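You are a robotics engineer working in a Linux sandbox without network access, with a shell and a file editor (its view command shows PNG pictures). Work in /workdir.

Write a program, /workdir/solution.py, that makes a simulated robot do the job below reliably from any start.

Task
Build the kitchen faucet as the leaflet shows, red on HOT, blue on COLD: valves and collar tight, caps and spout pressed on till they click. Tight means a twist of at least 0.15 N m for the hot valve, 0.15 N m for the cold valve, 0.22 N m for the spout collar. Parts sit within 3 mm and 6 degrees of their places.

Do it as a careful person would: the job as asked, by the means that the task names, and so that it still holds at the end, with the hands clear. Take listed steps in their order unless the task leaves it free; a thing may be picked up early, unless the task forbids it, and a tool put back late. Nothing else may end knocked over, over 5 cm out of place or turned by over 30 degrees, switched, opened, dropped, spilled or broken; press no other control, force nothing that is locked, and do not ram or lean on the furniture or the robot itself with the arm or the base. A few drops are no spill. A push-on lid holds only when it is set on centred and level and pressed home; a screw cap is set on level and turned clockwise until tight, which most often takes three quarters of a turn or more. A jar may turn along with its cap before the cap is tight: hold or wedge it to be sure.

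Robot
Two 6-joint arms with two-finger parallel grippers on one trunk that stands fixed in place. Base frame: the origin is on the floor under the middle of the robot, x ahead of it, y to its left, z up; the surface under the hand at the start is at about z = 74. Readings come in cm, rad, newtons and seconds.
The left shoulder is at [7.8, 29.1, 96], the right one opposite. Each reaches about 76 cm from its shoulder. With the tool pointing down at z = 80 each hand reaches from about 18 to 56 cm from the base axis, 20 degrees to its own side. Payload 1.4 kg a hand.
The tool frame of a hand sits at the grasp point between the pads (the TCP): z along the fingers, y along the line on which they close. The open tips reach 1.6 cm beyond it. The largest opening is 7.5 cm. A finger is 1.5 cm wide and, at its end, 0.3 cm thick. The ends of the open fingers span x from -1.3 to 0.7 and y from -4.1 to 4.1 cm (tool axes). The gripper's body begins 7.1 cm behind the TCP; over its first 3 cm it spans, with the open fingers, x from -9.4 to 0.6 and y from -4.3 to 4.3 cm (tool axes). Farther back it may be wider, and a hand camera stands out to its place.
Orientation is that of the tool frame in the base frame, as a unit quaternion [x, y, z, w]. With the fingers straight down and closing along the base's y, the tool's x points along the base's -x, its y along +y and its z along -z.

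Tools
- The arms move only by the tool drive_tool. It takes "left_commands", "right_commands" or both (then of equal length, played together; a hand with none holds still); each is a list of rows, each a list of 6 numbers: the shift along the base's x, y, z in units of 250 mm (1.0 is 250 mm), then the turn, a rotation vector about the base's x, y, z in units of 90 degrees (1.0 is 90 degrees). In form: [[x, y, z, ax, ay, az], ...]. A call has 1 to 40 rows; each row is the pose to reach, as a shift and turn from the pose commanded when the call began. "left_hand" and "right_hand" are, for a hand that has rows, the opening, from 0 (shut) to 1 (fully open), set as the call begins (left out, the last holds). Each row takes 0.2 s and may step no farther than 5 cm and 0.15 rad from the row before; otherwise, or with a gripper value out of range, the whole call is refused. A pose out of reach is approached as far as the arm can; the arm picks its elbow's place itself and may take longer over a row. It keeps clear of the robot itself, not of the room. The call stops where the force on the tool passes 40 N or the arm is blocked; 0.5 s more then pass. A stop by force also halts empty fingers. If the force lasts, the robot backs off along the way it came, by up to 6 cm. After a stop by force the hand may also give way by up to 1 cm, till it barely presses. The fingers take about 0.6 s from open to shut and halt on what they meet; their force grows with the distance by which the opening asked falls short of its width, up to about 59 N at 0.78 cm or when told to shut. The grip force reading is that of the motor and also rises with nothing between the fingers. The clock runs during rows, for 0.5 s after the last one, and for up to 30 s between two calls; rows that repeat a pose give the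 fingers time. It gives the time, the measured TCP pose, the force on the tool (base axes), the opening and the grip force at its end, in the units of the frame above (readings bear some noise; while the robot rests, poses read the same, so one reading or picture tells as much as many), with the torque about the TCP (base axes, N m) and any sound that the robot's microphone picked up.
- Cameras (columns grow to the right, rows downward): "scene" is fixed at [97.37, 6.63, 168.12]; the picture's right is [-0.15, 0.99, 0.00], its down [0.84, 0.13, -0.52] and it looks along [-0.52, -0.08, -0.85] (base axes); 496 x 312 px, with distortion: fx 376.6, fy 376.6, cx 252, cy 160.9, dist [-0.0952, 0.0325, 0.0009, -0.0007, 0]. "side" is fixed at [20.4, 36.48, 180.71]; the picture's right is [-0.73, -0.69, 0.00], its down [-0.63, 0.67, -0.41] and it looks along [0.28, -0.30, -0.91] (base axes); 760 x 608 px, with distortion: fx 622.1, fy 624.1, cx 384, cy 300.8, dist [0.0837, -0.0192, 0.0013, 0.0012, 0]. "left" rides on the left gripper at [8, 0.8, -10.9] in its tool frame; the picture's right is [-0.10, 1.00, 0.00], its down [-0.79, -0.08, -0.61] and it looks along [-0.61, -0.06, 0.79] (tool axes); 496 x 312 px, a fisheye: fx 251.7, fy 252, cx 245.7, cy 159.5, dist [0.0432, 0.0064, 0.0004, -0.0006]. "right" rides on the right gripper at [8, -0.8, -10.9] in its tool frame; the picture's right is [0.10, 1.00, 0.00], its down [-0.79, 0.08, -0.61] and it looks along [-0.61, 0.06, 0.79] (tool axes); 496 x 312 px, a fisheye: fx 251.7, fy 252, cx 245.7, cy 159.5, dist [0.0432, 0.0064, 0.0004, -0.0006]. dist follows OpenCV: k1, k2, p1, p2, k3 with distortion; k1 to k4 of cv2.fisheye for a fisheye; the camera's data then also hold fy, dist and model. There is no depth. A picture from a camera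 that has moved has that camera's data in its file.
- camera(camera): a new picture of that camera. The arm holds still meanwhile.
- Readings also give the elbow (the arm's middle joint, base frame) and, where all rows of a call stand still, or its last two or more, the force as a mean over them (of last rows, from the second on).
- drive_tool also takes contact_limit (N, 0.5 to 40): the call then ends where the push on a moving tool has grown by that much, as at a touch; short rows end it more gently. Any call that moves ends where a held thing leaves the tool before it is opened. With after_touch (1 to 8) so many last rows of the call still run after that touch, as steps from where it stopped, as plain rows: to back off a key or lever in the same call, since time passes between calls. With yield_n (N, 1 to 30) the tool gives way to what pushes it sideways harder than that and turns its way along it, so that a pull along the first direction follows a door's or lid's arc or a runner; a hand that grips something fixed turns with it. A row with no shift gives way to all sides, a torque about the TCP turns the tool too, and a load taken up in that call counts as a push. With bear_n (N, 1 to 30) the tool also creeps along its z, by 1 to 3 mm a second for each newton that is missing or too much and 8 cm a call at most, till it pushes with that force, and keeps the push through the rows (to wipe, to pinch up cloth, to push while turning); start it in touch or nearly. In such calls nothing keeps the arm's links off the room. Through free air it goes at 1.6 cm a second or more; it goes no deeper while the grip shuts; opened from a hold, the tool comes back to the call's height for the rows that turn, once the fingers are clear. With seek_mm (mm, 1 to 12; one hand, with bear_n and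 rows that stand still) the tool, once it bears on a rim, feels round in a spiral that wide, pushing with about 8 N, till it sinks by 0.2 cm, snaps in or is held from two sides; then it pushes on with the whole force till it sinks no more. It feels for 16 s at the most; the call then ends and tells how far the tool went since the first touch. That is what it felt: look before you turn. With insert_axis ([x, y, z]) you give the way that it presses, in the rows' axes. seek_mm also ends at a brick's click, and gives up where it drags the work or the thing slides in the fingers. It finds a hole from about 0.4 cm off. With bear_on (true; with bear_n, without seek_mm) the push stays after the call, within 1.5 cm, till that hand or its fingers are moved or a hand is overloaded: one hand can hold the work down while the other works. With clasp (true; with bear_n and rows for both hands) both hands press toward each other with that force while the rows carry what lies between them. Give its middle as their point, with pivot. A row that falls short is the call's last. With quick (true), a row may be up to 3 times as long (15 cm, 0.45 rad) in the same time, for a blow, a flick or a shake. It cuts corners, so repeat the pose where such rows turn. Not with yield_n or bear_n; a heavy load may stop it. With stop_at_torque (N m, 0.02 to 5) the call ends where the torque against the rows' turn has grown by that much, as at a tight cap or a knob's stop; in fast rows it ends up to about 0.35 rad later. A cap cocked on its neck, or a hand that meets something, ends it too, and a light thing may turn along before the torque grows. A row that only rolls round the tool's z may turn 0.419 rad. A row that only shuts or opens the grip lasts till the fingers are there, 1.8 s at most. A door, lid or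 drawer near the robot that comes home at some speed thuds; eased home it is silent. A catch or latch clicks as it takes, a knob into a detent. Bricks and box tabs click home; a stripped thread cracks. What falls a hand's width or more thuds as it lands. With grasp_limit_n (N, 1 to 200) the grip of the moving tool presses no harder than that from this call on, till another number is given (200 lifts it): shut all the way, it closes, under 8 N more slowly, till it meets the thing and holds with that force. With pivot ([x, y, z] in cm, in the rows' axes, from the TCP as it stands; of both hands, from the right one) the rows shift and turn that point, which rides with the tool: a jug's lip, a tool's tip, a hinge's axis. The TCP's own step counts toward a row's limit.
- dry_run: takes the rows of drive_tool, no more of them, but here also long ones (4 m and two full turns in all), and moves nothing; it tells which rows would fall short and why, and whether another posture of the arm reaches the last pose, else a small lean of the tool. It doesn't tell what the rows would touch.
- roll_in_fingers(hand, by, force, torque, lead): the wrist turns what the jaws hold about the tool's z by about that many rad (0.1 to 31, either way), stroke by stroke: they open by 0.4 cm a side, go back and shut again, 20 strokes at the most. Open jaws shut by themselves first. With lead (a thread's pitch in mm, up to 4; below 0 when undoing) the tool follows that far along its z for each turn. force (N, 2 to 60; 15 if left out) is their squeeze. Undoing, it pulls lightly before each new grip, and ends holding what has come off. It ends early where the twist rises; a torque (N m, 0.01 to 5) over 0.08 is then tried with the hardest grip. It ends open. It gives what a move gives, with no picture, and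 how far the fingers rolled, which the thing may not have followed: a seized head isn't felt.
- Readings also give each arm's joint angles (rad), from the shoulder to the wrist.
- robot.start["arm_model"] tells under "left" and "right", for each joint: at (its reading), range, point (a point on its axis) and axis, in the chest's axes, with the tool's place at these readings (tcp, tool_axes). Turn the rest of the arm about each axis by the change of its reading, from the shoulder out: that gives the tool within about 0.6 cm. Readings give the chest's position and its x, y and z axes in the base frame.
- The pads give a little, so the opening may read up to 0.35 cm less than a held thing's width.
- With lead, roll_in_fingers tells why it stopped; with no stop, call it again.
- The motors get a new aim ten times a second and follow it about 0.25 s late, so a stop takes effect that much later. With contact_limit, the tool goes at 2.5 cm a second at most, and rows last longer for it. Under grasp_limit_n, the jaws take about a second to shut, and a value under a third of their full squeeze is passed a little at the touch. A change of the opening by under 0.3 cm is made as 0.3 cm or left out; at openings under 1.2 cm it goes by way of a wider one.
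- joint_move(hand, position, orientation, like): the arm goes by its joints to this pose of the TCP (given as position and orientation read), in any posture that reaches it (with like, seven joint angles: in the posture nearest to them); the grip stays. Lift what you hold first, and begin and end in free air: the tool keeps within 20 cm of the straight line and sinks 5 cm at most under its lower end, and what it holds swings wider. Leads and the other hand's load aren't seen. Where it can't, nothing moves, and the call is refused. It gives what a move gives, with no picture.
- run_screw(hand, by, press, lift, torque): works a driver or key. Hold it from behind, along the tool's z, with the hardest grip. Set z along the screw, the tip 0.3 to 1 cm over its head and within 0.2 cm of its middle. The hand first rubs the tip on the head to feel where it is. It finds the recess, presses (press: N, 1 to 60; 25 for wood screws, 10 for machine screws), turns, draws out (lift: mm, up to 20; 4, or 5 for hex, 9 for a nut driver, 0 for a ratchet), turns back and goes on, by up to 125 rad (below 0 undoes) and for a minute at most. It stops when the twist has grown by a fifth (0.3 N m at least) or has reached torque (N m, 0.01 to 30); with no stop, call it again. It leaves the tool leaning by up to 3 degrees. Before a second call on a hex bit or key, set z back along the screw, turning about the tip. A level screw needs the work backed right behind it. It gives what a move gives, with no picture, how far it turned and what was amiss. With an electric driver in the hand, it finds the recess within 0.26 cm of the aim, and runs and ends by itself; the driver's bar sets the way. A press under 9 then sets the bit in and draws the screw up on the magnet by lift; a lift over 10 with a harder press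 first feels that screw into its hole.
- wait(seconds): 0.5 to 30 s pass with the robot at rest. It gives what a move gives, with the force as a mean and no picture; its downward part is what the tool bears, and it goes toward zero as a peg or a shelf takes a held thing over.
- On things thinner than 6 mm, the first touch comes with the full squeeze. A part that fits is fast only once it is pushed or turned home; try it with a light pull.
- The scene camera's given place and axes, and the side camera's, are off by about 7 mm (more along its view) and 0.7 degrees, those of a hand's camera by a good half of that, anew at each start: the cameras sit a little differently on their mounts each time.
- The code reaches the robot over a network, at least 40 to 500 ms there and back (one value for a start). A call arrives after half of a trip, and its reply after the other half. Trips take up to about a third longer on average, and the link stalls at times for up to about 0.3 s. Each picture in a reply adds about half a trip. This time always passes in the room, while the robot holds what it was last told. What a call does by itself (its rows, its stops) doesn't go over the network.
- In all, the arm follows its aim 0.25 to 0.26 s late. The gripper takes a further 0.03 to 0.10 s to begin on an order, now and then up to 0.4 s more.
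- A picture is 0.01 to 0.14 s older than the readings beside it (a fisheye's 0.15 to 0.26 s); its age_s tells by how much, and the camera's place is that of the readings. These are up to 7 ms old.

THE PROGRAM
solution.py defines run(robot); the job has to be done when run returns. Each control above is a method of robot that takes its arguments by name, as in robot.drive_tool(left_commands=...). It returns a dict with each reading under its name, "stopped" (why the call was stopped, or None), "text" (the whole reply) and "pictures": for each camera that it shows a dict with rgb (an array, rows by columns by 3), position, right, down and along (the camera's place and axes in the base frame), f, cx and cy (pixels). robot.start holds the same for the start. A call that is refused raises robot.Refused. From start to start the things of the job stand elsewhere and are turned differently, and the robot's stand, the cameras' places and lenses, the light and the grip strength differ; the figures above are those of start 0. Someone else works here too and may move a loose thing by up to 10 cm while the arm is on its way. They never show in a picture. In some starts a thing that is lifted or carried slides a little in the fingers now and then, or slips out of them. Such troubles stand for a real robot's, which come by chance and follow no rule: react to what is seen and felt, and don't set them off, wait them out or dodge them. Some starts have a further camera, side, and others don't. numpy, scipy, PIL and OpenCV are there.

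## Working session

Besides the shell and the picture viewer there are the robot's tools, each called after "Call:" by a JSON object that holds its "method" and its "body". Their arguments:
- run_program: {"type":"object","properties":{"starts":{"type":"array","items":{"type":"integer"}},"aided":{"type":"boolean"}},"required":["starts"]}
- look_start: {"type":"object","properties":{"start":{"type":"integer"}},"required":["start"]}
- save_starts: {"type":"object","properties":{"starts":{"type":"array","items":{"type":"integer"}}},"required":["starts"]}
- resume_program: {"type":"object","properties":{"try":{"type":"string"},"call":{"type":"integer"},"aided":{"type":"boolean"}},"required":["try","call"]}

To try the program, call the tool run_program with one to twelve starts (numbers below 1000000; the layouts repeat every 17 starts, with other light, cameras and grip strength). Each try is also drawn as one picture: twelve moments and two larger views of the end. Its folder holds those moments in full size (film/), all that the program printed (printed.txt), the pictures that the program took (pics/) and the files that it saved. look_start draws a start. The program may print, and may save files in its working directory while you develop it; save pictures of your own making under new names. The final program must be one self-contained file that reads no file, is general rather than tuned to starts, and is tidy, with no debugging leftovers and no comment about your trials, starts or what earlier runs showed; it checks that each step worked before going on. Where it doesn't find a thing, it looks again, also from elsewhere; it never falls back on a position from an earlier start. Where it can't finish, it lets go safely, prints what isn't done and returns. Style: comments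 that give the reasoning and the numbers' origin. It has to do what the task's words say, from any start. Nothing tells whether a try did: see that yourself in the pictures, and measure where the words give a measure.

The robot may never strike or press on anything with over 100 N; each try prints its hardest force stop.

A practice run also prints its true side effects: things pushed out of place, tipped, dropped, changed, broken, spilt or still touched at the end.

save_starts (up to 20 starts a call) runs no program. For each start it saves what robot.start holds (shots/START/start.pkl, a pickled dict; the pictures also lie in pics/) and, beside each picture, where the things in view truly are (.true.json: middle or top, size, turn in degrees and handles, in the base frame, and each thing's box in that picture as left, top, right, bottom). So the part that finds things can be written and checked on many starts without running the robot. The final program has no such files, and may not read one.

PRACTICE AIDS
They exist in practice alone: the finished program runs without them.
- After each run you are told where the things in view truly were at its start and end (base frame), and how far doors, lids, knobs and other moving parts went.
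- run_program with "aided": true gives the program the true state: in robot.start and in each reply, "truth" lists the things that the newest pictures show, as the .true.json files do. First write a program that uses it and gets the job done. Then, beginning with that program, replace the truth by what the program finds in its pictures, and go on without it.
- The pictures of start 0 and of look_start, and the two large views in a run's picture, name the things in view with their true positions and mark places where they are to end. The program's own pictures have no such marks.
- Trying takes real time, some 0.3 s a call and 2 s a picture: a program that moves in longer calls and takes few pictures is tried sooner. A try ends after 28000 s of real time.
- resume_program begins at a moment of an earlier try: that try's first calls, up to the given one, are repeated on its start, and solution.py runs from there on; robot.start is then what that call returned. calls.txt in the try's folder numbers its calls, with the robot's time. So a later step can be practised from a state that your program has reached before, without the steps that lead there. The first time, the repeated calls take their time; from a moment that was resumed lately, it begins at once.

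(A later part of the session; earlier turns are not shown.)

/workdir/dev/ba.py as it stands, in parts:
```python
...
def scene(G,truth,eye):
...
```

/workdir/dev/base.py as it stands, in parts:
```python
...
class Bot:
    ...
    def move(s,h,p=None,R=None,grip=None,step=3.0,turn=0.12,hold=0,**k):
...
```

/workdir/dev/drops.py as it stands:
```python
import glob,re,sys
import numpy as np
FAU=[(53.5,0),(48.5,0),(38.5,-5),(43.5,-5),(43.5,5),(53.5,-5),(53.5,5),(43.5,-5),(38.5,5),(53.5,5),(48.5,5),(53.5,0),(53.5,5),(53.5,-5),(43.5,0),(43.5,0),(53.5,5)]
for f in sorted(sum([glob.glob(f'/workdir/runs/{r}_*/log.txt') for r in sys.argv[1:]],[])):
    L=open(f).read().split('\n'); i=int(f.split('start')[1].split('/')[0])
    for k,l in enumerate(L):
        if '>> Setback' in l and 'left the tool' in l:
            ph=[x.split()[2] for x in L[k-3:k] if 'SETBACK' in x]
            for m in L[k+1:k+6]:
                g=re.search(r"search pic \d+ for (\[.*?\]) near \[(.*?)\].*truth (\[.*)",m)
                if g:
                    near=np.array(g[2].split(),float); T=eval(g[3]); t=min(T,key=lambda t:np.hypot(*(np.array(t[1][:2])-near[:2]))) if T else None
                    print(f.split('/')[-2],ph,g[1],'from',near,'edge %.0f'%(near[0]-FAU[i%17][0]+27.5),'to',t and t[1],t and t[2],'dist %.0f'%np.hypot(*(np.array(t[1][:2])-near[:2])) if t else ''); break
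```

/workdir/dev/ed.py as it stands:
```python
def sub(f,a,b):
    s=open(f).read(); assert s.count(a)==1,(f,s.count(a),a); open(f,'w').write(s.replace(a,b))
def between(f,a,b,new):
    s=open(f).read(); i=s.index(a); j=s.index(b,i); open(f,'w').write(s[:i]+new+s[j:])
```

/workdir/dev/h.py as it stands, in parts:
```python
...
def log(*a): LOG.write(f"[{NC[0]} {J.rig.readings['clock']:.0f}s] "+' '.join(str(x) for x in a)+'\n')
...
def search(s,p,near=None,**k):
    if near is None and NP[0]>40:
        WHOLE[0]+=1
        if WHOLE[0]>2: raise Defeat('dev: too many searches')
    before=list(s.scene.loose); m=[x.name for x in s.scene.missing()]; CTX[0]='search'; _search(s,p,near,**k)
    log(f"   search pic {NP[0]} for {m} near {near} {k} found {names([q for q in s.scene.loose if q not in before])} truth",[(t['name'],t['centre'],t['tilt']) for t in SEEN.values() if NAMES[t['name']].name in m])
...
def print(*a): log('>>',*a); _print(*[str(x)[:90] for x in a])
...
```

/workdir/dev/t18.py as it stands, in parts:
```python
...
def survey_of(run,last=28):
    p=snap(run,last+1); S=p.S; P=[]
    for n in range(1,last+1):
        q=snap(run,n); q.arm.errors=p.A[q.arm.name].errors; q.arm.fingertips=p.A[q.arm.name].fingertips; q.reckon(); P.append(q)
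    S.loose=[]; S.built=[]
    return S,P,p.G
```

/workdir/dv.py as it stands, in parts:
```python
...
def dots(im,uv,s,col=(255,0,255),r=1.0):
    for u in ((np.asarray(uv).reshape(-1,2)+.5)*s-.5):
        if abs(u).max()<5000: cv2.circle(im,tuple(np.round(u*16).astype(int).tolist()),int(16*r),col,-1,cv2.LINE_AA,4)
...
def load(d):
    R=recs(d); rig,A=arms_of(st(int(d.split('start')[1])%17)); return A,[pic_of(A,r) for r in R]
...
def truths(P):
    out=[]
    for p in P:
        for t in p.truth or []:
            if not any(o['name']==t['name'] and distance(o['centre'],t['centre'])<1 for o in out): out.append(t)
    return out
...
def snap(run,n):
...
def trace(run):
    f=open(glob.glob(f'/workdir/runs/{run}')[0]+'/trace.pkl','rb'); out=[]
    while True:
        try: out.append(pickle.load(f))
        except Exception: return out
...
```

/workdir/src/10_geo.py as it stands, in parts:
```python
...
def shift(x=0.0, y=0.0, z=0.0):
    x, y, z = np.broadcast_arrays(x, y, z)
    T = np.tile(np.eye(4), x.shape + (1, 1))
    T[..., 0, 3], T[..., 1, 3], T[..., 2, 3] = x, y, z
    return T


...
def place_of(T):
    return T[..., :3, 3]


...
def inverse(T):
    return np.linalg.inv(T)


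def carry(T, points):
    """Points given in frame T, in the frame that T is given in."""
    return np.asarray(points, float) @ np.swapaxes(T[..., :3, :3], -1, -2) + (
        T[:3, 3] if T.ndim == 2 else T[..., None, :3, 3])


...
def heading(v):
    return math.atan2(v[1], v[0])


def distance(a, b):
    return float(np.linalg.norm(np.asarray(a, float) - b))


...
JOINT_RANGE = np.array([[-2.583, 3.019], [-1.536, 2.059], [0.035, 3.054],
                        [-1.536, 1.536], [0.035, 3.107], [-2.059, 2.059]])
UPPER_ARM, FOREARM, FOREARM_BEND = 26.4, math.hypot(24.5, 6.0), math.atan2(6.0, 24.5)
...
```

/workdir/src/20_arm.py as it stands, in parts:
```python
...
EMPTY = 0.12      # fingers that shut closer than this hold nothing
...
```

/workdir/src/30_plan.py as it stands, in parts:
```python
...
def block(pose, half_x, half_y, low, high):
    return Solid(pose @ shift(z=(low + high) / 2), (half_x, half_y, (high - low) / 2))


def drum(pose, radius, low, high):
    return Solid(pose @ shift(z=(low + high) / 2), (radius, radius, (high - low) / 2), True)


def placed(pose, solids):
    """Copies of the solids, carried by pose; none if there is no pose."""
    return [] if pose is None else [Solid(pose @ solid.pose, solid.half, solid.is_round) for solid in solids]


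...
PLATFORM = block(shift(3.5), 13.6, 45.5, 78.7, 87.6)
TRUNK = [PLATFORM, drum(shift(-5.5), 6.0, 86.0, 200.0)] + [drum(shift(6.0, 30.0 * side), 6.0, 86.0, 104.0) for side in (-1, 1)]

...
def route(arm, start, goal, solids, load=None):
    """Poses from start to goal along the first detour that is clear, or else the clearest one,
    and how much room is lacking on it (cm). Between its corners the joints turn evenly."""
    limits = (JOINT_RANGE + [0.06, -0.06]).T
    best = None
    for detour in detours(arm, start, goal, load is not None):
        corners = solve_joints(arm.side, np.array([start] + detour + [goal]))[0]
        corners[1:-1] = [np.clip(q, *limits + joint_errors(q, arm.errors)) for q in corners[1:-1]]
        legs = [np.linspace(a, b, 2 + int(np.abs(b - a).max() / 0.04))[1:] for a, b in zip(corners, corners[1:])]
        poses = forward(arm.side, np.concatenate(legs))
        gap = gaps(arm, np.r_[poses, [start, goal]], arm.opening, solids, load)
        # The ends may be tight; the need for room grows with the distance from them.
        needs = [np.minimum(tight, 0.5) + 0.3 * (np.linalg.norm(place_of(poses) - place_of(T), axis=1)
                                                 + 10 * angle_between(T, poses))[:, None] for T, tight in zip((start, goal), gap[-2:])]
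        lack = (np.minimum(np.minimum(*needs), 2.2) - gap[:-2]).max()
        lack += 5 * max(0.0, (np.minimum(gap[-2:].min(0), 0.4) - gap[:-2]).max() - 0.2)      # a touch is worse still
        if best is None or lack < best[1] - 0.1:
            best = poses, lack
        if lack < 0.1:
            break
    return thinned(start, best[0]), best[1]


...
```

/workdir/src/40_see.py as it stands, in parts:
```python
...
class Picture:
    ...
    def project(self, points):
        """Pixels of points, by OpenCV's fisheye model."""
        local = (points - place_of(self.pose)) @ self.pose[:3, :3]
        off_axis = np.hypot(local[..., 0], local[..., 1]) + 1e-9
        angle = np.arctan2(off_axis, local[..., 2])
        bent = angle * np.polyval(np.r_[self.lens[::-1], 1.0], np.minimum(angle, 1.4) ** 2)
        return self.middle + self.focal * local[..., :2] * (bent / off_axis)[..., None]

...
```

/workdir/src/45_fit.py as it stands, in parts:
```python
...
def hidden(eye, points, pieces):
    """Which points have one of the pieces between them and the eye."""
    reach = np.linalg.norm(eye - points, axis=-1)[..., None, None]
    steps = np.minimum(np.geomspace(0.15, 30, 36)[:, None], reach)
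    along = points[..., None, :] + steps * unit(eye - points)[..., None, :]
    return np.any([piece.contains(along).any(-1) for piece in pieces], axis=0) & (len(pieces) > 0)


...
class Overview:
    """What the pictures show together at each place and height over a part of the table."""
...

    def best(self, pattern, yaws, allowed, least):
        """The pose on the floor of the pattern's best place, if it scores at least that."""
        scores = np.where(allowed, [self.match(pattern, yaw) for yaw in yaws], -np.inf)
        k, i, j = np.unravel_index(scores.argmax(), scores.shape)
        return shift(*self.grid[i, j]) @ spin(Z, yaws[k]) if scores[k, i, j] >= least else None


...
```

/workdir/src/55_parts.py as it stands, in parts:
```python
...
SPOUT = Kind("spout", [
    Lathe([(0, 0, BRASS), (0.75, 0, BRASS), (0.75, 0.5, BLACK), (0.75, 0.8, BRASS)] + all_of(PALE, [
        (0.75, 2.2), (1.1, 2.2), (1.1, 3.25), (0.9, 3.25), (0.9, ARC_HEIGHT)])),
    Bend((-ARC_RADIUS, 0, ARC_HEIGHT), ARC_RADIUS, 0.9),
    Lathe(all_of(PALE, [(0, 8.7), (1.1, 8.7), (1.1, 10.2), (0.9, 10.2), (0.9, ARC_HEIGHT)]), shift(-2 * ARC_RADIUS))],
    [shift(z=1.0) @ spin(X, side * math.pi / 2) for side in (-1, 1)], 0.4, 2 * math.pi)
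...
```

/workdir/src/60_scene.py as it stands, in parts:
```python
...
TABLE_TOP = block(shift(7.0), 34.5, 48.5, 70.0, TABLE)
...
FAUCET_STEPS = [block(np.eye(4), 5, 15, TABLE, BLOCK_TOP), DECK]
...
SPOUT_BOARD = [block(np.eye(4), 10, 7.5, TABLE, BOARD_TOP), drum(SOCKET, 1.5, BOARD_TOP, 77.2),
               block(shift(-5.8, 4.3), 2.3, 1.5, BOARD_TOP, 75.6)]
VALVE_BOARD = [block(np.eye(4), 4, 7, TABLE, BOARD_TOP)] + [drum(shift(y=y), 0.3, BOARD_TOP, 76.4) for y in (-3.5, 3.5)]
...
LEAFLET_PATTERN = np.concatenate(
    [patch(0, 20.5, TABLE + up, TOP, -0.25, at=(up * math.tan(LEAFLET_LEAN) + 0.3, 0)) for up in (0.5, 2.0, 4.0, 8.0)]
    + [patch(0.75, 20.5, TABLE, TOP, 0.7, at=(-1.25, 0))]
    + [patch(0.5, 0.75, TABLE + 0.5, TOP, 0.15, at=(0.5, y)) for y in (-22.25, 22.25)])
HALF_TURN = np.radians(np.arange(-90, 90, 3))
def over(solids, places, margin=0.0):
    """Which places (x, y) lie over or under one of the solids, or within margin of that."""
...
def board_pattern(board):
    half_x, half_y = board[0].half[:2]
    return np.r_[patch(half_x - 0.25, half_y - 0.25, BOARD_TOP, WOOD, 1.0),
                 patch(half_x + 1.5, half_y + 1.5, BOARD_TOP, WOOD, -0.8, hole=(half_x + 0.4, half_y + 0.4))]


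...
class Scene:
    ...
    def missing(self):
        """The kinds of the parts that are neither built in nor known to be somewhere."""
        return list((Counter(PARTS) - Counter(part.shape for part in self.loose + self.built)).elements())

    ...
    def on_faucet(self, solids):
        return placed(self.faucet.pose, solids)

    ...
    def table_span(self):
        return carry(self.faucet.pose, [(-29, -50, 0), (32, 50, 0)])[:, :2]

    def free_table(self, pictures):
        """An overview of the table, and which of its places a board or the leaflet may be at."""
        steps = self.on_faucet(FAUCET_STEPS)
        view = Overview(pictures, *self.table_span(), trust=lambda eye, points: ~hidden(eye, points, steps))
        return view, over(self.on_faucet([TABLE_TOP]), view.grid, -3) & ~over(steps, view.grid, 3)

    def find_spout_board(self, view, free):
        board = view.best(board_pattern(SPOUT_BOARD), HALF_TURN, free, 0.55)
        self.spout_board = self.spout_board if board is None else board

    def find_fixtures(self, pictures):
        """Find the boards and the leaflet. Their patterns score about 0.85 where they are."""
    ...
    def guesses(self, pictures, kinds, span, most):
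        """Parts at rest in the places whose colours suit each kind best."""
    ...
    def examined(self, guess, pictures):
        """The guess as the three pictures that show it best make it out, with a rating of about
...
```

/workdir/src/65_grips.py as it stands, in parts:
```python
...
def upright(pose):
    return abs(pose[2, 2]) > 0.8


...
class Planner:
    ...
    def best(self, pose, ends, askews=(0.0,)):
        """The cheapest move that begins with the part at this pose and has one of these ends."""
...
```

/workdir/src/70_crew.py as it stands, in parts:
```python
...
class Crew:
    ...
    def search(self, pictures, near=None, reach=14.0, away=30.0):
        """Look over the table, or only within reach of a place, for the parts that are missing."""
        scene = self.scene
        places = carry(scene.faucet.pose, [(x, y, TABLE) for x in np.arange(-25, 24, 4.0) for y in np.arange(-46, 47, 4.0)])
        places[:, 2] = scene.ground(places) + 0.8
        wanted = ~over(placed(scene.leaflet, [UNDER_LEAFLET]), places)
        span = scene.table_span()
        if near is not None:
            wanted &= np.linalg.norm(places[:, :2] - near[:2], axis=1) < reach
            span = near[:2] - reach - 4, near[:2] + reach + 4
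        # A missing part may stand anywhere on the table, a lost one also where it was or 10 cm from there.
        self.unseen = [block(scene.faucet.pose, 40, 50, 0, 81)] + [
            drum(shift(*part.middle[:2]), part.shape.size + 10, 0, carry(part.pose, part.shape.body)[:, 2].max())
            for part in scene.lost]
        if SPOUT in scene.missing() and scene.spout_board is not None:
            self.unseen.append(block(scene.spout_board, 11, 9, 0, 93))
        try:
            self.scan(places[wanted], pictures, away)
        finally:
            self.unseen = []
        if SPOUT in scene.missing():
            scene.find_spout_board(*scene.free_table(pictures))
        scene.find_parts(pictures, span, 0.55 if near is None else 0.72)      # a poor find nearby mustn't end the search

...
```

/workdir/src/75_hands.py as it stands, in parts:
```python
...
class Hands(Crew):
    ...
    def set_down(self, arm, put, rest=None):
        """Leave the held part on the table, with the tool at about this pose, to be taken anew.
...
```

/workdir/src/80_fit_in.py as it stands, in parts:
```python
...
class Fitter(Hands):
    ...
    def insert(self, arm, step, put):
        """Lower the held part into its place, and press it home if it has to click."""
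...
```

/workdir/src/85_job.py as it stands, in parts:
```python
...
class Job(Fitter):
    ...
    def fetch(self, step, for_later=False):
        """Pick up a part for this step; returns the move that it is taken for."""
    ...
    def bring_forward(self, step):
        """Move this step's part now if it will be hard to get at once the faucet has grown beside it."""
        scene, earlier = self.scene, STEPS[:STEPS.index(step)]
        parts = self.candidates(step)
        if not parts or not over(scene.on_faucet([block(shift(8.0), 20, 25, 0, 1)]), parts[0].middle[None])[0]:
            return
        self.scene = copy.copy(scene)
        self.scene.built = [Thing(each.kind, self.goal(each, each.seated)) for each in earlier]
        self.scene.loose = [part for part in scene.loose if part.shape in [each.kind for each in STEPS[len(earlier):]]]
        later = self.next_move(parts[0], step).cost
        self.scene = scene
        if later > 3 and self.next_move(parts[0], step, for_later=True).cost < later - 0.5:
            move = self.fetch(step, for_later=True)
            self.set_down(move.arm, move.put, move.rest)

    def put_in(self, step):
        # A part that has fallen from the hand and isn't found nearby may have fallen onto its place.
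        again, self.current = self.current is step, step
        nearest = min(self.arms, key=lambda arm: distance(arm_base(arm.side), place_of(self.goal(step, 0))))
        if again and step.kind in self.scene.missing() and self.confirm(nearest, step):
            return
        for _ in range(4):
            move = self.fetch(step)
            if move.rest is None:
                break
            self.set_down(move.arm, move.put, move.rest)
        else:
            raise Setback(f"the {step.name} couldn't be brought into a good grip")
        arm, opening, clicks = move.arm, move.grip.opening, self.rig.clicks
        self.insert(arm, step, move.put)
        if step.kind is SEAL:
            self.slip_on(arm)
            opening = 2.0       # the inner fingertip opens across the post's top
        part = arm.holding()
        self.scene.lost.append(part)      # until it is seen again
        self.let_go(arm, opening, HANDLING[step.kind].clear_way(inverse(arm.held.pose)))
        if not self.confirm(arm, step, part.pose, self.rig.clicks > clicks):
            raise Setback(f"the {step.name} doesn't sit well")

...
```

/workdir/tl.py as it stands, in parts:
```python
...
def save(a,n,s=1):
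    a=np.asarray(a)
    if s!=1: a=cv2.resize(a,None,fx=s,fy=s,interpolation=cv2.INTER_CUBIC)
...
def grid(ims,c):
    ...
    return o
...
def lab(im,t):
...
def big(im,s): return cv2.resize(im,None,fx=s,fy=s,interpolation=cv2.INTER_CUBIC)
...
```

```bash
cd /workdir && python3 - <<'E'
exec(open('dev/ed.py').read())
sub('src/30_plan.py','''TRUNK = [PLATFORM, drum(shift(-5.5), 6.0, 86.0, 200.0)] + [drum(shift(6.0, 30.0 * side), 6.0, 86.0, 104.0) for side in (-1, 1)]''',
'''TRUNK = [PLATFORM, block(shift(3.5), 14.6, 45.5, 86.5, 88.5), drum(shift(-5.5), 6.0, 86.0, 200.0)] + [
    drum(shift(6.0, 30.0 * side), 6.0, 86.0, 104.0) for side in (-1, 1)]''')
sub('src/30_plan.py','''    limits = (JOINT_RANGE + [0.06, -0.06]).T
''','''    limits = (JOINT_RANGE + [0.1, -0.1]).T
    limits[0, 2] = FOREARM_BEND + 0.45      # at full stretch the arm lags far, and its force can't be reckoned
''')
sub('src/85_job.py','''    def put_in(self, step):
''','''    def keep_at(self, action, arm, *arguments):
        """Do something with the held part. While that stays in the hand, a further try risks
        less than laying it aside, above all with the spout, which would fall over."""
        for left in reversed(range(4 if arm.held.shape is SPOUT else 2)):
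            try:
                return action(arm, *arguments)
            except Setback:
                if not left or arm.held is None or arm.slipped or arm.width < EMPTY:
                    raise
                self.daring += 1.5

    def put_in(self, step):
''')
sub('src/85_job.py','''            move = self.fetch(step, for_later=True)
            self.set_down(move.arm, move.put, move.rest)''','''            move = self.fetch(step, for_later=True)
            self.keep_at(self.set_down, move.arm, move.put, move.rest)''')
sub('src/85_job.py','''                break
            self.set_down(move.arm, move.put, move.rest)''','''                break
            self.keep_at(self.set_down, move.arm, move.put, move.rest)''')
sub('src/85_job.py','''        self.insert(arm, step, move.put)''','''        self.keep_at(self.insert, arm, step, move.put)''')
E
./lg 029 42 370 410 220; grep -n "no clear" -B4 -A6 runs/029_start37/log.txt | cut -c1-220 | head -30; python3 - 027 028 029 < dev/drops.py | tail -70 | cut -c1-170
```

```text
[370 604s] search pic 77 for ['cold valve'] near [31.37 22.5 95.16] {'reach': (13.280243893371345)} found [('cold valve', 0.86, [47.2, 30.6, 75.3])] truth [('cold valve', [48.0, 30.0, 75.3], 90)]
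[370 604s] STEP cold valve
[370 604s] next_move cold valve left grip 0 cost 2.3 tilt 30>60 from [47.18 30.56 75.3 ] rest None
[376 615s] inspect pic 79 1.17 0.57/147 0.62/126 moved [ 0.24 -0.11 -0. ] err [ 0.06 0.11 -0. ] tilt 90/90 true [48.0, 30.0, 75.3] yaw -174.0
[376 615s] next_move cold valve left grip 0 cost 2.0 tilt 30>60 from [47.42 30.45 75.3 ] rest None
[382 623s] approach FAILED [-0.17 -0.47 0.93]
[383 625s] take SETBACK the fingers met something on their way to the cold valve
[383 625s] >> Setback: the fingers met something on their way to the cold valve
[383 625s] STEP cold valve
[383 625s] next_move cold valve left grip 0 cost 2.5 tilt 45>45 from [47.42 30.45 75.3 ] rest (([29.38, 27.68, 74. ]), )
[389 637s] inspect pic 82 1.14 0.55/148 0.62/126 moved [ 0.01 -0.08 0.05] err [0.08 0.03 0.05] tilt 90/90 true [48.0, 30.0, 75.3] yaw -174.0
[389 637s] next_move cold valve left grip 0 cost 2.3 tilt 45>45 from [47.44 30.37 75.35] rest (([29.38, 27.68, 74. ]), )
[395 650s] approach FAILED [ 0.27 -0.75 0.71]
[396 651s] take SETBACK the fingers met something on their way to the cold valve
[396 651s] >> Setback: the fingers met something on their way to the cold valve
[396 651s] STEP cold valve
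[396 651s] next_move cold valve left grip 0 cost 3.2 tilt 33>60 from [47.44 30.37 75.35] rest (([ 28.28, -18.83, 74. ]), )
[402 662s] inspect pic 85 1.11 0.54/148 0.60/125 moved [ 0.02 -0.01 -0.01] err [0. 0.03 0.05] tilt 90/90 true [48.1, 30.0, 75.3] yaw -175.0
[402 662s] next_move cold valve left grip 0 cost 3.2 tilt 33>60 from [47.46 30.36 75.35] rest (([ 28.28, -18.83, 74. ]), )
[410 676s] take pic 86 0.52/148 0.60/125 0.50/166 width 0.73 force 58.9 hold [3.78 0.01 3.96]
38-[270 489s]    next_move cold valve left grip 1 cost 5.6 tilt 23>15 from [17.95 23.52 75.45] rest (array([29.91, -5.22, 75.3 ]), np.False_)
39-[276 507s]    inspect pic 57 0.95 0.51/117 0.46/91 moved [ 0.07 -0.14  0.01] err [-0.22  0.13  0.17] tilt 90/90 true [18.9, 23.2, 75.3] yaw -172.0
40-[276 507s]    next_move cold valve left grip 1 cost 5.6 tilt 23>15 from [18.02 23.38 75.47] rest (array([29.91, -5.22, 75.3 ]), np.False_)
41-[285 529s]    take pic 58 0.51/118 0.44/88 0.49/131 width 2.94 force 57.4 hold [-1.34  0.    0.13]
42:[285 529s]    set_down SETBACK no clear way was found
43:[285 529s] >> Setback: no clear way was found
44-[292 541s]    sink 2.00 3.0 76.01/-3 75.93/-2 75.75/-1 75.60/-1 75.57/3 foot [-9.67 34.95]
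45-[296 546s]    set_down ok
46-[296 546s]    lay_aside ok
47-[308 562s]    search pic 62 for ['cold valve'] near [29.88 29.62 75.51] {'reach': np.float64(13.280243893371345)} found [('cold valve', 1.06, [30.2, 29.6, 75.3])] truth [('cold valve', [31.1, 29.4, 75.3], 90)]
48-[308 562s] STEP cold valve
49-[308 562s]    next_move cold valve right grip 0 cost 6.0 tilt 42>52 from [30.19 29.61 75.27] rest (array([ 28.48, -33.43,  74.  ]), np.True_)
027_start0 ['insert'] ['shroud'] from [47.35 40.24 80.6 ] edge 21 to [57.1, 42.1, 76.6] 0 dist 10
027_start3 ['insert'] ['hot valve', 'handle'] from [25.85 29.38 91.86] edge 10 to [28.5, 27.1, 75.3] 90 dist 3
027_start3 ['insert'] ['collar'] from [22.49  9.13 90.02] edge 6 to [27.6, 9.9, 75.7] 90 dist 5
027_start4 ['take'] ['washer'] from [27.6  24.43 78.29] edge 12 to [27.8, 26.6, 74.6] 106 dist 2
027_start4 ['insert'] ['handle'] from [34.89 -7.29 90.72] edge 19 to [30.8, -10.4, 74.8] 0 dist 5
027_start6 ['insert'] ['hot valve'] from [65.65 36.18 90.55] edge 40 to [69.3, 36.3, 75.3] 90 dist 4
027_start6 ['insert'] ['shroud'] from [47.54 -4.45 94.69] edge 22 to [41.0, -4.7, 76.6] 180 dist 7
027_start7 ['insert'] ['collar'] from [25.4   9.33 91.84] edge 9 to [25.0, 13.8, 76.4] 0 dist 4
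028_start17 ['insert'] ['hot valve'] from [48.14  9.56 90.01] edge 22 to [37.7, 16.7, 75.3] 90 dist 13
028_start17 ['insert'] ['handle'] from [51.22 22.32 91.6 ] edge 25 to [51.2, 26.3, 75.3] 12 dist 4
028_start18 ['take'] ['cold cap'] from [41.28 20.41 77.59] edge 20 to [41.9, 18.4, 74.8] 0 dist 2
028_start21 ['insert'] ['hot cap'] from [44.3  15.19 90.55] edge 28 to [47.0, 23.9, 75.0] 87 dist 9
028_start21 ['take'] ['collar'] from [54.3  22.01 78.75] edge 38 to [58.1, 21.7, 75.7] 90 dist 4
028_start28 ['insert'] ['washer'] from [50.05 13.68 91.22] edge 24 to [53.4, 10.2, 80.2] 0 dist 5
028_start29 ['take'] ['cold valve'] from [30.19 14.96 78.75] edge 4 to [27.9, 14.0, 75.3] 90 dist 2
028_start29 ['insert'] ['shroud'] from [46.22 13.74 92.26] edge 20 to [44.4, 2.9, 76.6] 0 dist 11
028_start30 ['insert'] ['washer'] from [52.4  11.03 86.16] edge 26 to [59.0, 13.8, 75.4] 0 dist 7
028_start30 ['set_down'] ['washer'] from [37.42 -4.98 83.91] edge 11 to [30.7, -0.5, 75.4] 0 dist 8
028_start31 ['insert'] ['handle'] from [ 35.99 -21.71  88.6 ] edge 20 to [29.1, -26.5, 74.8] 0 dist 8
028_start32 ['insert'] ['handle'] from [27.94 -8.76 93.48] edge 12 to [25.8, -15.5, 74.8] 0 dist 7
029_start34 ['insert'] ['cold valve'] from [36.04 10.43 83.17] edge 10 to [44.4, 4.2, 75.3] 90 dist 10
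029_start35 ['insert'] ['collar'] from [38.26 -0.5  87.9 ] edge 17 to [34.4, 7.5, 75.7] 90 dist 9
029_start35 ['set_down'] ['collar'] from [26.8  11.93 87.71] edge 6 to [16.7, 35.9, 1.7] 90 dist 26
029_start38 ['insert'] ['shroud'] from [33.76  0.71 91.05] edge 18 to [18.4, 0.4, 76.1] 89 dist 15
029_start38 ['insert'] ['handle'] from [29.12 14.97 85.41] edge 13 to [30.1, 14.2, 74.8] 0 dist 1
029_start39 ['set_down'] ['cold valve', 'hot cap'] from [32.4  -7.19 90.83] edge 6 to [33.0, 3.6, 77.3] 0 dist 11
029_start39 ['insert'] ['cold valve', 'hot cap'] from [36.19  0.63 86.54] edge 10 to [34.7, 2.5, 77.3] 0 dist 2
029_start39 ['insert'] ['cold valve'] from [34.35  1.81 86.03] edge 8 to [34.6, 2.4, 77.3] 0 dist 1
029_start41 ['take'] ['handle'] from [ 51.96 -16.    77.62] edge 36 to [52.0, -14.1, 74.8] 0 dist 2
029_start42 ['set_down'] ['cold valve'] from [42.68 46.02 82.63] edge 32 to [47.1, 50.4, 75.3] 90 dist 6
029_start42 ['set_down'] ['cold valve'] from [31.37 22.5  95.16] edge 20 to [48.0, 30.0, 75.3] 90 dist 18
029_start42 ['insert'] ['collar'] from [34.37  1.85 86.43] edge 23 to [28.7, -0.6, 76.4] 0 dist 6
029_start42 ['insert'] ['collar'] from [31.31  1.63 87.58] edge 20 to [28.5, 0.4, 76.4] 0 dist 3
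```

```bash
cd /workdir && python3 - <<'E'
from dv import *
ims=[]
for n in (78,80,83,86):
    p=snap('029_start42',n); S=p.S; im=big(p.rgb,1.2)
    B=S.valve_board
    pts=np.concatenate([np.linspace(a,b,20) for a,b in zip([(4,7,75),(-4,7,75),(-4,-7,75),(4,-7,75)],[(-4,7,75),(-4,-7,75),(4,-7,75),(4,7,75)])])
    dots(im,p.project(carry(B,pts)),1.2)
    ims.append(lab(im,f'{n}'))
    print(n,place_of(B),math.degrees(heading(B[:,0])),[(t['centre'],t['yaw']) for t in p.truth if 'board' in t['name']])
save(grid(ims,2),'s')
T={t['n']:t for t in trace('029_start42')}
for n in list(range(377,384))+list(range(390,397)):
    if n in T: t=T[n]; print(n,t['ctx'],'aim',place_of(t['aim']),'read',place_of(t['read']),'true',place_of(t['true']),'z',t['true'][:3,2],t['f'],t['ok'])
E
```

```text
78 [40.75 34.01  0.  ] 0.0 [([41.8, 37.3, 75.2], -74.0), ([46.6, -24.2, 75.6], -91.0)]
80 [40.75 34.01  0.  ] 0.0 [([41.8, 37.3, 75.2], -74.0), ([46.6, -24.2, 75.6], -91.0)]
83 [40.75 34.01  0.  ] 0.0 [([41.5, 36.0, 75.2], -75.0), ([46.6, -24.2, 75.6], -91.0)]
86 [40.75 34.01  0.  ] 0.0 [([41.5, 36.0, 75.2], -75.0), ([46.6, -24.2, 75.6], -91.0)]
377 take aim [48.04 34.23 78.58] read [48.21 34.3  78.56] true [47.82 34.67 79.32] z [-0.08 -0.48 -0.87] [-1.3, -1.9, 0.1] True
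380 approach aim [47.63 32.2  75.15] read [47.61 32.1  75.93] true [47.26 32.48 76.72] z [-0.09 -0.51 -0.85] [1.9, 2.2, 5.6] True
381 approach aim [47.64 32.26 74.68] read [47.47 31.78 75.79] true [47.13 32.16 76.59] z [-0.09 -0.53 -0.85] [1.4, 2.7, 7.6] True
382 approach aim [47.47 31.78 75.79] read [47.42 31.71 76.05] true [47.09 32.1  76.86] z [-0.09 -0.53 -0.84] [-1.9, -0.2, 0.9] True
383 take aim [47.8  33.85 80.03] read [47.86 33.72 79.89] true [47.52 34.11 80.68] z [-0.09 -0.54 -0.84] [0.3, -0.2, -1.7] True
390 take aim [46.55 35.06 78.2 ] read [46.54 35.07 78.27] true [46.13 35.25 78.77] z [ 0.24 -0.66 -0.71] [0.2, -0.3, 0.2] True
393 approach aim [47.53 32.37 75.34] read [47.78 32.14 75.93] true [47.35 32.39 76.45] z [ 0.25 -0.68 -0.69] [-0.4, 0.7, 4.2] True
394 approach aim [47.38 32.5  74.99] read [47.68 31.78 75.81] true [47.25 32.03 76.34] z [ 0.25 -0.69 -0.68] [0.9, 0.2, 8.1] True
395 approach aim [47.68 31.78 75.81] read [47.79 31.59 76.02] true [47.37 31.85 76.56] z [ 0.25 -0.7  -0.67] [-1.5, -1.0, 1.1] True
396 take aim [46.75 34.43 79.3 ] read [46.72 34.5  79.1 ] true [46.33 34.71 79.64] z [ 0.25 -0.7  -0.67] [0.3, 0.3, -0.6] True
```

View /workdir/v/s.png

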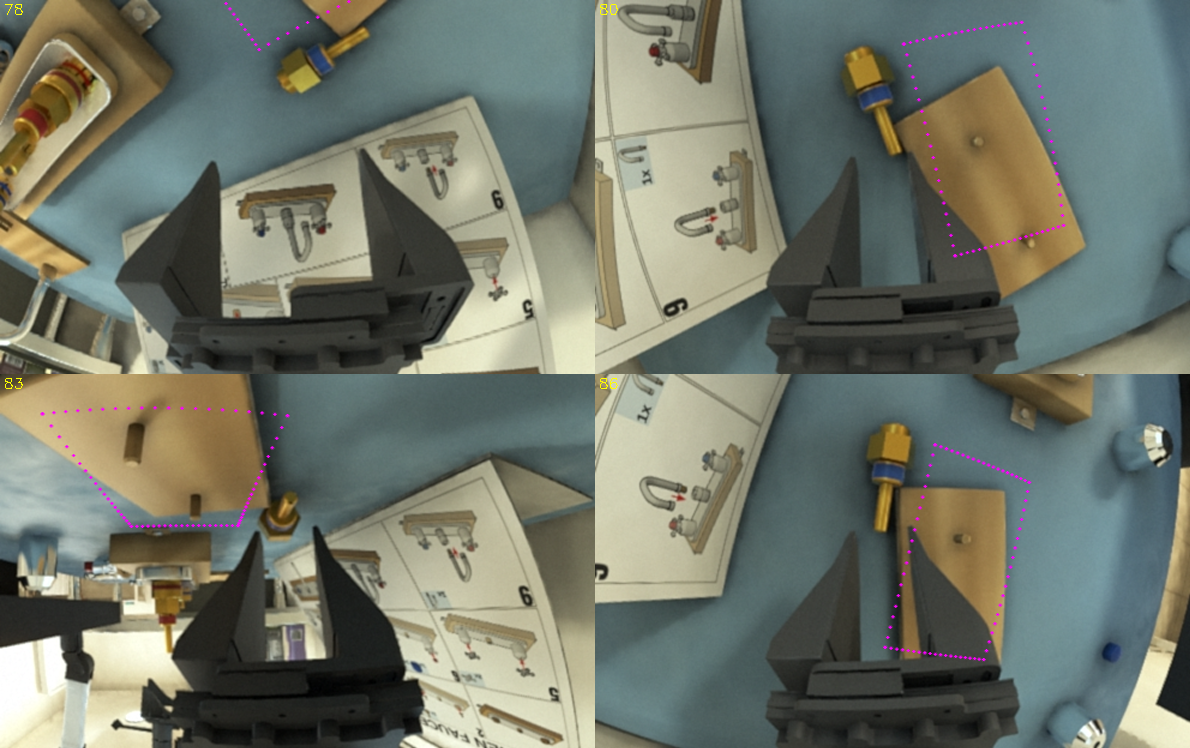

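```bash
cd /workdir && cat > dev/boards.py <<'E'
import pickle,glob,sys
import numpy as np
for d in sorted(sum([glob.glob(f'runs/{r}_start*') for r in sys.argv[1:]],[])):
    last={}
    for f in sorted(glob.glob(d+'/snap*.pkl')):
        r=pickle.load(open(f,'rb'))
        for t in r['truth'] or []:
            if 'board' in t['name'] or 'leaflet' in t['name']:
                v=np.array(t['centre'][:2]+[t['yaw']/10]); o=last.get(t['name'])
                if o is not None and abs(v-o[0]).max()>0.45: print(d[5:],t['name'],'calls',o[1],r['call'],'pics',o[2],r['n'],r['tag'],o[0],v)
                last[t['name']]=v,r['call'],r['n']
E
python3 dev/boards.py 028 029; ./lg 029 42 255 370 200 | grep -v "sink\|inspect" | head -40
```

```text
028_start27 valve board calls 344 364 pics 74 75 inspect [ 50.7  32.5 -10.1] [49.8 32.3 -9.8]
029_start42 valve board calls 336 346 pics 68 69 search [41.5 34.  -9. ] [41.8 37.3 -7.4]
029_start42 valve board calls 379 386 pics 80 81 inspect [41.8 37.3 -7.4] [41.5 36.  -7.5]
029_start42 valve board calls 405 434 pics 86 87 inspect [41.5 36.  -7.5] [42.2 35.9 -7.4]
029_start46 spout board calls 791 805 pics 126 127 measure [ 48.2 -28.6  -8.6] [ 48.7 -28.5  -8.6]
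[291 480s] holds_twist True need 0.38 [-0.04, 0.0, 0.01, -0.08, 0.55, 0.72]
[294 483s] screw tight
[294 483s] strokes 0.03/4/82.06/2.87 0.02/1/82.10/2.87 0.02/8/82.12/2.83 0.02/4/82.13/2.55 0.04/10/82.25/2.55 0.04/10/82.26/2.55 0.04/5/82.17/2.55 0.02/5/82.15/2.55 0.04/8/82.20/2.55 0.03/7/82.20/2.55
[294 483s] STEP cold valve
[294 483s] next_move cold valve left grip 0 cost 3.8 tilt 27>60 from [41.01 45.05 75.25] rest (([ 28.28, -18.83, 74. ]), )
[300 494s] next_move cold valve left grip 0 cost 3.6 tilt 27>60 from [41.02 44.92 75.31] rest (([ 28.28, -18.83, 74. ]), )
[311 512s] take pic 61 0.57/134 0.45/140 0.49/157 width 0.7 force 59.2 hold [ 4.76 -0.11 2.13]
[312 514s] ! stopped in row 3 (left hand): the held thing left the tool
[313 515s] set_down SETBACK stopped in row 3 (left hand): the held thing left the tool
[313 515s] >> Setback: stopped in row 3 (left hand): the held thing left the tool
[326 530s] search pic 65 for ['cold valve'] near [42.68 46.02 82.63] {'reach': (13.280243893371345)} found [('cold valve', 0.92, [46.1, 51.1, 75.3])] truth [('cold valve', [47.1, 50.4, 75.3], 90)]
[326 530s] STEP cold valve
[326 530s] next_move cold valve left grip 0 cost 2.6 tilt 33>60 from [46.11 51.11 75.31] rest (([ 28.28, -18.83, 74. ]), )
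[332 540s] next_move cold valve left grip 0 cost 2.7 tilt 30>60 from [46.07 51.3 75.3 ] rest (([ 28.28, -18.83, 74. ]), )
[340 556s] take pic 68 0.48/104 0.55/150 0.50/172 width 0.73 force 59.1 hold [ 4.41 -0.12 3.38]
[341 564s] ! stopped in row 35 (left hand): the held thing left the tool heard: thud
[342 566s] set_down SETBACK stopped in row 35 (left hand): the held thing left the tool
[342 566s] >> Setback: stopped in row 35 (left hand): the held thing left the tool
[370 604s] search pic 77 for ['cold valve'] near [31.37 22.5 95.16] {'reach': (13.280243893371345)} found [('cold valve', 0.86, [47.2, 30.6, 75.3])] truth [('cold valve', [48.0, 30.0, 75.3], 90)]
[370 604s] STEP cold valve
[370 604s] next_move cold valve left grip 0 cost 2.3 tilt 30>60 from [47.18 30.56 75.3 ] rest None
```

```bash
cd /workdir && cat dev/t18.py dev/par.sh; python3 - <<'E'
exec(open('dev/ed.py').read())
between('src/60_scene.py','    def free_table(self, pictures):','    def guesses(self','''    def find_fixtures(self, pictures, least=0.5):
        """Find the boards, and the leaflet, which stays where it is. Their patterns score about 0.85 where they are."""
        steps = self.on_faucet(FAUCET_STEPS)
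        view = Overview(pictures, *self.table_span(), trust=lambda eye, points: ~hidden(eye, points, steps))
        free = over(self.on_faucet([TABLE_TOP]), view.grid, -3) & ~over(steps, view.grid, 3)
        self.spout_board = view.best(board_pattern(SPOUT_BOARD), HALF_TURN, free, least, self.spout_board)
        free &= ~over(placed(self.spout_board, SPOUT_BOARD), view.grid, 3)
        self.valve_board = view.best(board_pattern(VALVE_BOARD), HALF_TURN, free, least, self.valve_board)
        free &= over(self.on_faucet([block(shift(26.0), 20, 50, 0, 1)]), view.grid)
        self.leaflet = view.best(LEAFLET_PATTERN, HALF_TURN / 2, free, least + 0.1, self.leaflet)

''')
E
sed -n '/def find_fixtures/,/def guesses/p' src/60_scene.py | tail -5; cat dev/ed.py
```

```text
from dv import *
def survey_of(run,last=28):
    p=snap(run,last+1); S=p.S; P=[]
    for n in range(1,last+1):
        q=snap(run,n); q.arm.errors=p.A[q.arm.name].errors; q.arm.fingertips=p.A[q.arm.name].fingertips; q.reckon(); P.append(q)
    S.loose=[]; S.built=[]
    return S,P,p.G
(OMP_NUM_THREADS=1 python3 - "range(0,${2:-12},2)" < dev/$1.py > /tmp/a.txt 2>&1 &  OMP_NUM_THREADS=1 python3 - "range(1,${2:-12},2)" < dev/$1.py > /tmp/b.txt 2>&1; wait); cat /tmp/a.txt /tmp/b.txt
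        self.valve_board = view.best(board_pattern(VALVE_BOARD), HALF_TURN, free, least, self.valve_board)
        free &= over(self.on_faucet([block(shift(26.0), 20, 50, 0, 1)]), view.grid)
        self.leaflet = view.best(LEAFLET_PATTERN, HALF_TURN / 2, free, least + 0.1, self.leaflet)

    def guesses(self, pictures, kinds, span, most):
def sub(f,a,b):
    s=open(f).read(); assert s.count(a)==1,(f,s.count(a),a); open(f,'w').write(s.replace(a,b))
def between(f,a,b,new):
    s=open(f).read(); i=s.index(a); j=s.index(b,i); open(f,'w').write(s[:i]+new+s[j:])
```

```bash
cd /workdir && python3 - <<'E'
exec(open('dev/ed.py').read())
between('src/60_scene.py','    def find_fixtures(self, pictures, least=0.5):','    def guesses(self','''    def find_boards(self, pictures, least):
        """Find the boards anew where their patterns score at least that; in full view they score about 0.85.
        Returns the overview of the table, and which of its places the leaflet may be at."""
        steps = self.on_faucet(FAUCET_STEPS)
        view = Overview(pictures, *self.table_span(), trust=lambda eye, points: ~hidden(eye, points, steps))
        free = over(self.on_faucet([TABLE_TOP]), view.grid, -3) & ~over(steps, view.grid, 3)
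        self.spout_board = view.best(board_pattern(SPOUT_BOARD), HALF_TURN, free, least, self.spout_board)
        free &= ~over(placed(self.spout_board, SPOUT_BOARD), view.grid, 3)
        self.valve_board = view.best(board_pattern(VALVE_BOARD), HALF_TURN, free, least, self.valve_board)
        return view, free & over(self.on_faucet([block(shift(26.0), 20, 50, 0, 1)]), view.grid)

    def find_fixtures(self, pictures):
        view, free = self.find_boards(pictures, 0.5)
        self.leaflet = view.best(LEAFLET_PATTERN, HALF_TURN / 2, free, 0.6, self.leaflet)

''')
sub('src/45_fit.py','''    def best(self, pattern, yaws, allowed, least):
        """The pose on the floor of the pattern's best place, if it scores at least that."""''','''    def best(self, pattern, yaws, allowed, least, otherwise):
        """The pose on the floor of the pattern's best place, if it scores at least that."""''')
sub('src/45_fit.py',"if scores[k, i, j] >= least else None","if scores[k, i, j] >= least else otherwise")
sub('src/70_crew.py','''        if SPOUT in scene.missing():
            scene.find_spout_board(*scene.free_table(pictures))
''','''        scene.find_boards(pictures, 0.65)      # they may have been moved, by hand or by a falling part
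''')
E
cat > dev/t22.py <<'E'
exec(open('dev/t18.py').read())
runs=[d[5:] for d in sorted(glob.glob('runs/02[89]_start*')) if 'start43' not in d]
for k in eval(sys.argv[1]):
    run=runs[k]
    try: S,P,G=survey_of(run)
    except Exception as e: print(run,e); continue
    T=truths(P); t=[t for t in T if 'swan' in t['name']][0]
    t0=time.process_time(); b=S.valve_board; S.find_boards(P,0.65); dt=time.process_time()-t0
    parts=[S.examined(g,P) for g in S.guesses(P,[SPOUT],S.table_span(),6)]
    right=[q.rating for q in parts if distance(carry(inverse(G),q.middle),t['centre'])<1.5]
    wrong=[(round(q.rating,2),bool(upright(q.pose))) for q in parts if distance(carry(inverse(G),q.middle),t['centre'])>=1.5]
    print(run,np.array(right),sorted(wrong)[-2:],'boards %.1fs'%dt,distance(place_of(b),place_of(S.valve_board)).round(2))
E
time sh dev/par.sh t22 23 | sed 's/np.float64//g'
```

```text
Traceback (most recent call last):
  File "<stdin>", line 12, in <module>
AttributeError: 'float' object has no attribute 'round'
Traceback (most recent call last):
  File "<stdin>", line 12, in <module>
AttributeError: 'float' object has no attribute 'round'
real	0m9.690s
user	0m17.580s
sys	0m0.688s
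```

```bash
cd /workdir && sed -i 's/distance(place_of(b),place_of(S.valve_board)).round(2)/round(distance(place_of(b),place_of(S.valve_board)),2)/' dev/t22.py && time sh dev/par.sh t22 23 | sed 's/np.float64//g'
```

```text
028_start17 [1.14] [(0.0, True), (0.0, True)] boards 1.4s 0.0
028_start21 [1.34] [((0.47), False), ((0.49), False)] boards 1.3s 0.0
028_start25 [1.21] [((0.46), False), ((0.51), False)] boards 1.3s 0.0
028_start27 [0.81] [(0.0, True), ((0.39), True)] boards 1.3s 0.0
028_start29 [1.04] [((0.53), False), ((0.62), False)] boards 1.4s 0.0
028_start31 [1.36] [(0.0, True), (0.0, True)] boards 1.3s 0.0
029_start33 [1.13] [(0.0, True), ((0.67), False)] boards 1.4s 0.0
029_start35 [0.83] [((0.57), False), ((0.61), False)] boards 1.3s 0.0
029_start37 [1.06] [((0.49), False), ((0.5), False)] boards 1.3s 0.25
029_start39 [0.9] [(0.0, True), (0.0, True)] boards 1.4s 0.0
029_start41 [1.04] [((0.4), False), ((0.5), False)] boards 1.4s 0.25
029_start46 [1.35] [((0.56), False), ((0.67), False)] boards 1.4s 0.0
028_start18 [1.15] [((0.61), False), ((0.67), False)] boards 1.4s 0.0
028_start23 [1.13] [(0.0, True), ((0.42), False)] boards 1.4s 0.25
028_start26 [1.08] [((0.27), False), ((0.51), False)] boards 1.4s 0.25
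028_start28 [1.13] [(0.0, True), ((0.45), False)] boards 1.3s 0.0
028_start30 [1.3] [((0.4), False), ((0.5), False)] boards 1.3s 0.0
028_start32 [0.87] [((0.35), False), ((0.4), False)] boards 1.3s 0.25
029_start34 [0.97] [(0.0, True), ((0.45), False)] boards 1.4s 0.0
029_start36 [1.12] [((0.45), True), ((0.48), False)] boards 1.3s 0.0
029_start38 [1.06] [(0.0, True), (0.0, True)] boards 1.3s 0.35
029_start40 [1.03] [(0.0, True), ((0.42), False)] boards 1.3s 0.0
029_start42 [1.06] [((0.42), False), ((0.48), False)] boards 1.3s 0.0
real	1m41.756s
user	3m10.300s
sys	0m1.529s
```

```bash
cd /workdir && grep -n "STEP seal" -A26 runs/029_start33/log.txt | cut -c1-230 | head -42; python3 - <<'E'
from dv import *
import re
# all ease_down outcomes
for d in sorted(glob.glob('runs/02[89]_start*')):
    L=open(d+'/log.txt').read().split('STEP seal',1)
    if len(L)>1:
        L=L[1].split('STEP collar')[0]
        print(d[5:],' '.join(('E' if 'ease_down' in l else 'F' if 'FAILED' in l else re.search(r'tilt (\d+/\d+)',l)[1] if ' check ' in l and 'tilt' in l else 'STEP' if 'STEP' in l else '') for l in L.split('\n') if any(x in l for x in ('ease_down','FAILED',' check ','STEP')))[:200])
E
```

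```text
134:[871 1326s] STEP seal
135-[871 1326s]    next_move seal left grip 1 cost 0.6 tilt 15>18 from [33.09 -2.84 74.33] rest None
136-[878 1340s]    inspect pic 146 1.34 0.82/117 0.82/116 moved [ 0.13 -0.15  0.05] err [ 0.14 -0.14  0.19] tilt 0/0 true [32.7, -2.6, 74.2] yaw -7.0
137-[878 1340s]    next_move seal left grip 1 cost 0.5 tilt 15>18 from [33.22 -2.99 74.39] rest None
138-[888 1354s]    sink 1.20 2.5 74.85/0 74.76/1 74.59/1 74.44/5 74.41/8 
139-[891 1358s]    take pic 147 0.81/116 0.82/117 0.80/115 width 0.76 force 58.5 hold [ 0.32 -1.39  1.77]
140-[897 1368s]    measure pic 149 d 0.20 off [ 0.27 -0.07] z 83.12 hold [ 0.14 -1.43  1.83] ['0.60/105 0.50/59', '0.63/107 0.55/59'] err [-0.01 -0.05  0.02] tilt 11/9 true [53.5, 4.9, 83.3] yaw -42.0
141-[902 1373s]    measure pic 151 d 0.20 off [0.1  0.14] z 81.32 hold [ 0.04 -1.52  1.91] ['0.55/102 0.47/61'] err [ 0.02 -0.03 -0.08] tilt 11/8 true [53.3, 5.1, 81.6] yaw -42.0
142-[912 1383s]    sink 1.22 4.0 81.32/1 81.29/1 81.06/0 80.88/1 80.69/0 80.44/0 80.27/4 80.24/4 80.21/6 foot [-0.16 -0.07]
143-[932 1406s]    check pic 155 False rating 1.05 0.67/112 0.62/100 off [ 0.19 -0.2   1.3 ] err [ 0.16 -0.24 -0.22] tilt 27/27 true [53.6, 5.1, 80.1] yaw -40.0
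144-[939 1416s]    approach FAILED [ 0.83  0.72 -0.05]
145-[946 1423s]    sink 1.80 8.0 80.97/5 80.92/4 80.94/7 80.91/7 80.89/10 80.85/12 80.84/12 80.83/14 
146-[948 1426s]    ease_down left high [-0.77 -0.63 -0.  ] tool y [0.77 0.64 0.01] tilt 23
147-[958 1436s]    check pic 159 False rating 1.07 0.70/117 0.61/105 off [ 0.03 -0.12  1.44] err [-0.01 -0.17 -0.08] tilt 25/24 true [53.6, 5.1, 80.1] yaw -40.0
148-[964 1446s]    approach FAILED [ 0.78  0.69 -0.07]
149-[971 1453s]    sink 1.80 8.0 80.95/4 80.92/5 80.89/7 80.92/7 80.87/11 80.86/12 80.84/13 80.83/16 
150-[973 1456s]    ease_down left high [-0.8 -0.6 -0. ] tool y [0.77 0.64 0.01] tilt 23
151-[983 1467s]    check pic 163 False rating 1.08 0.69/109 0.63/98 off [ 0.18 -0.22  1.21] err [ 0.15 -0.17 -0.3 ] tilt 24/23 true [53.6, 5.0, 80.1] yaw -40.0
152-[989 1476s]    approach FAILED [ 0.9   0.74 -0.04]
153-[995 1482s]    sink 1.80 8.0 80.98/4 80.91/3 80.94/5 80.91/9 80.92/9 80.89/10 80.84/12 
154-[997 1486s]    ease_down left high [-0.79 -0.61 -0.  ] tool y [0.77 0.64 0.01] tilt 23
155-[1007 1496s]    check pic 167 False rating 1.05 0.68/114 0.61/106 off [-0.02 -0.15  1.46] err [ 0.05 -0.11  0.05] tilt 22/22 true [53.5, 5.0, 80.0] yaw -40.0
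156-[1016 1508s]    approach FAILED [ 0.71  0.69 -0.06]
157-[1022 1514s]    sink 1.80 8.0 80.96/2 80.92/5 80.90/7 80.88/8 80.84/11 80.82/13 80.78/16 
158-[1024 1517s]    ease_down left high [-0.8 -0.6 -0. ] tool y [0.77 0.63 0.01] tilt 23
159-[1034 1527s]    check pic 171 False rating 1.06 0.67/108 0.63/100 off [ 0.19 -0.24  1.25] err [ 0.25 -0.2  -0.16] tilt 22/22 true [53.5, 5.0, 80.0] yaw -40.0
160-[1041 1537s]    approach FAILED [ 0.77  0.69 -0.06]
--
173:[1110 1617s] STEP seal
174-[1110 1617s]    next_move seal left grip 2 cost 50.7 tilt 46>45 from [54.01  4.48 80.02] rest (array([36.39, -1.27, 74.  ]), np.True_)
175-[1116 1630s]    inspect pic 185 1.01 0.65/108 0.59/72 moved [0.11 0.05 0.08] err [ 0.19 -0.08  0.1 ] tilt 23/22 true [53.5, 5.0, 80.0] yaw -40.0
176-[1116 1630s]    next_move seal left grip 2 cost 42.6 tilt 46>45 from [54.12  4.53 80.1 ] rest (array([36.39, -1.27, 74.  ]), np.True_)
177-[1116 1630s] >> Setback: the seal is out of reach
178:[1116 1630s] STEP seal
179-[1116 1630s]    next_move seal left grip 2 cost 42.6 tilt 46>45 from [54.12  4.53 80.1 ] rest (array([36.39, -1.27, 74.  ]), np.True_)
180-[1122 1645s]    inspect pic 187 1.01 0.65/106 0.59/91 moved [ 0.05  0.04 -0.02] err [ 0.25 -0.04  0.08] tilt 22/22 true [53.5, 5.0, 80.0] yaw -40.0
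181-[1122 1645s]    next_move seal left grip 2 cost 40.3 tilt 40>45 from [54.18  4.57 80.08] rest (array([36.39, -1.27, 74.  ]), np.True_)
182-[1122 1645s] >> Setback: the seal is out of reach
183:[1122 1645s] STEP seal
184-[1122 1645s]    next_move seal left grip 2 cost 40.3 tilt 40>45 from [54.18  4.57 80.08] rest (array([36.39, -1.27, 74.  ]), np.True_)
185-[1128 1658s]    inspect pic 189 0.99 0.64/105 0.57/72 moved [0.01 0.   0.01] err [ 0.26 -0.04  0.09] tilt 23/22 true [53.5, 5.0, 80.0] yaw -40.0
186-[1128 1658s]    next_move seal left grip 2 cost 39.6 tilt 40>45 from [54.19  4.57 80.09] rest (array([36.39, -1.27, 74.  ]), np.True_)
028_start17 37/56 F E 36/56 STEP
028_start18 26/26 F E 18/17 E 1/0
028_start21 27/26 E 0/0
028_start23 33/33 F E 22/22 F E 17/18 E 0/0
028_start25 STEP STEP STEP STEP STEP STEP
028_start26 STEP STEP STEP STEP STEP STEP
028_start27 38/55 F E 21/20 E 0/0
028_start28 1/0
028_start30 23/22 E 1/0
028_start31 STEP 35/35 F E 21/20 E 0/0
028_start32 38/45 F E 18/17 F E 18/17 E 0/0
029_start33 27/27 F E 25/24 F E 24/23 F E 22/22 F E 22/22 F E 22/22 F E 22/22 F E 22/22 STEP STEP STEP STEP STEP STEP
029_start34 29/28 E 0/0
029_start35 23/20 E 0/0
029_start36 34/27 E 20/19 E 0/0
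029_start37 51/50 F E 28/27 F E 23/22 F E 24/23 F E 22/21 E 0/0
029_start38 0/0
029_start39 0/0
029_start40 25/25 E 1/0
029_start41 30/29 E 0/0
029_start42 18/17 E 0/0
029_start46 0/0
```

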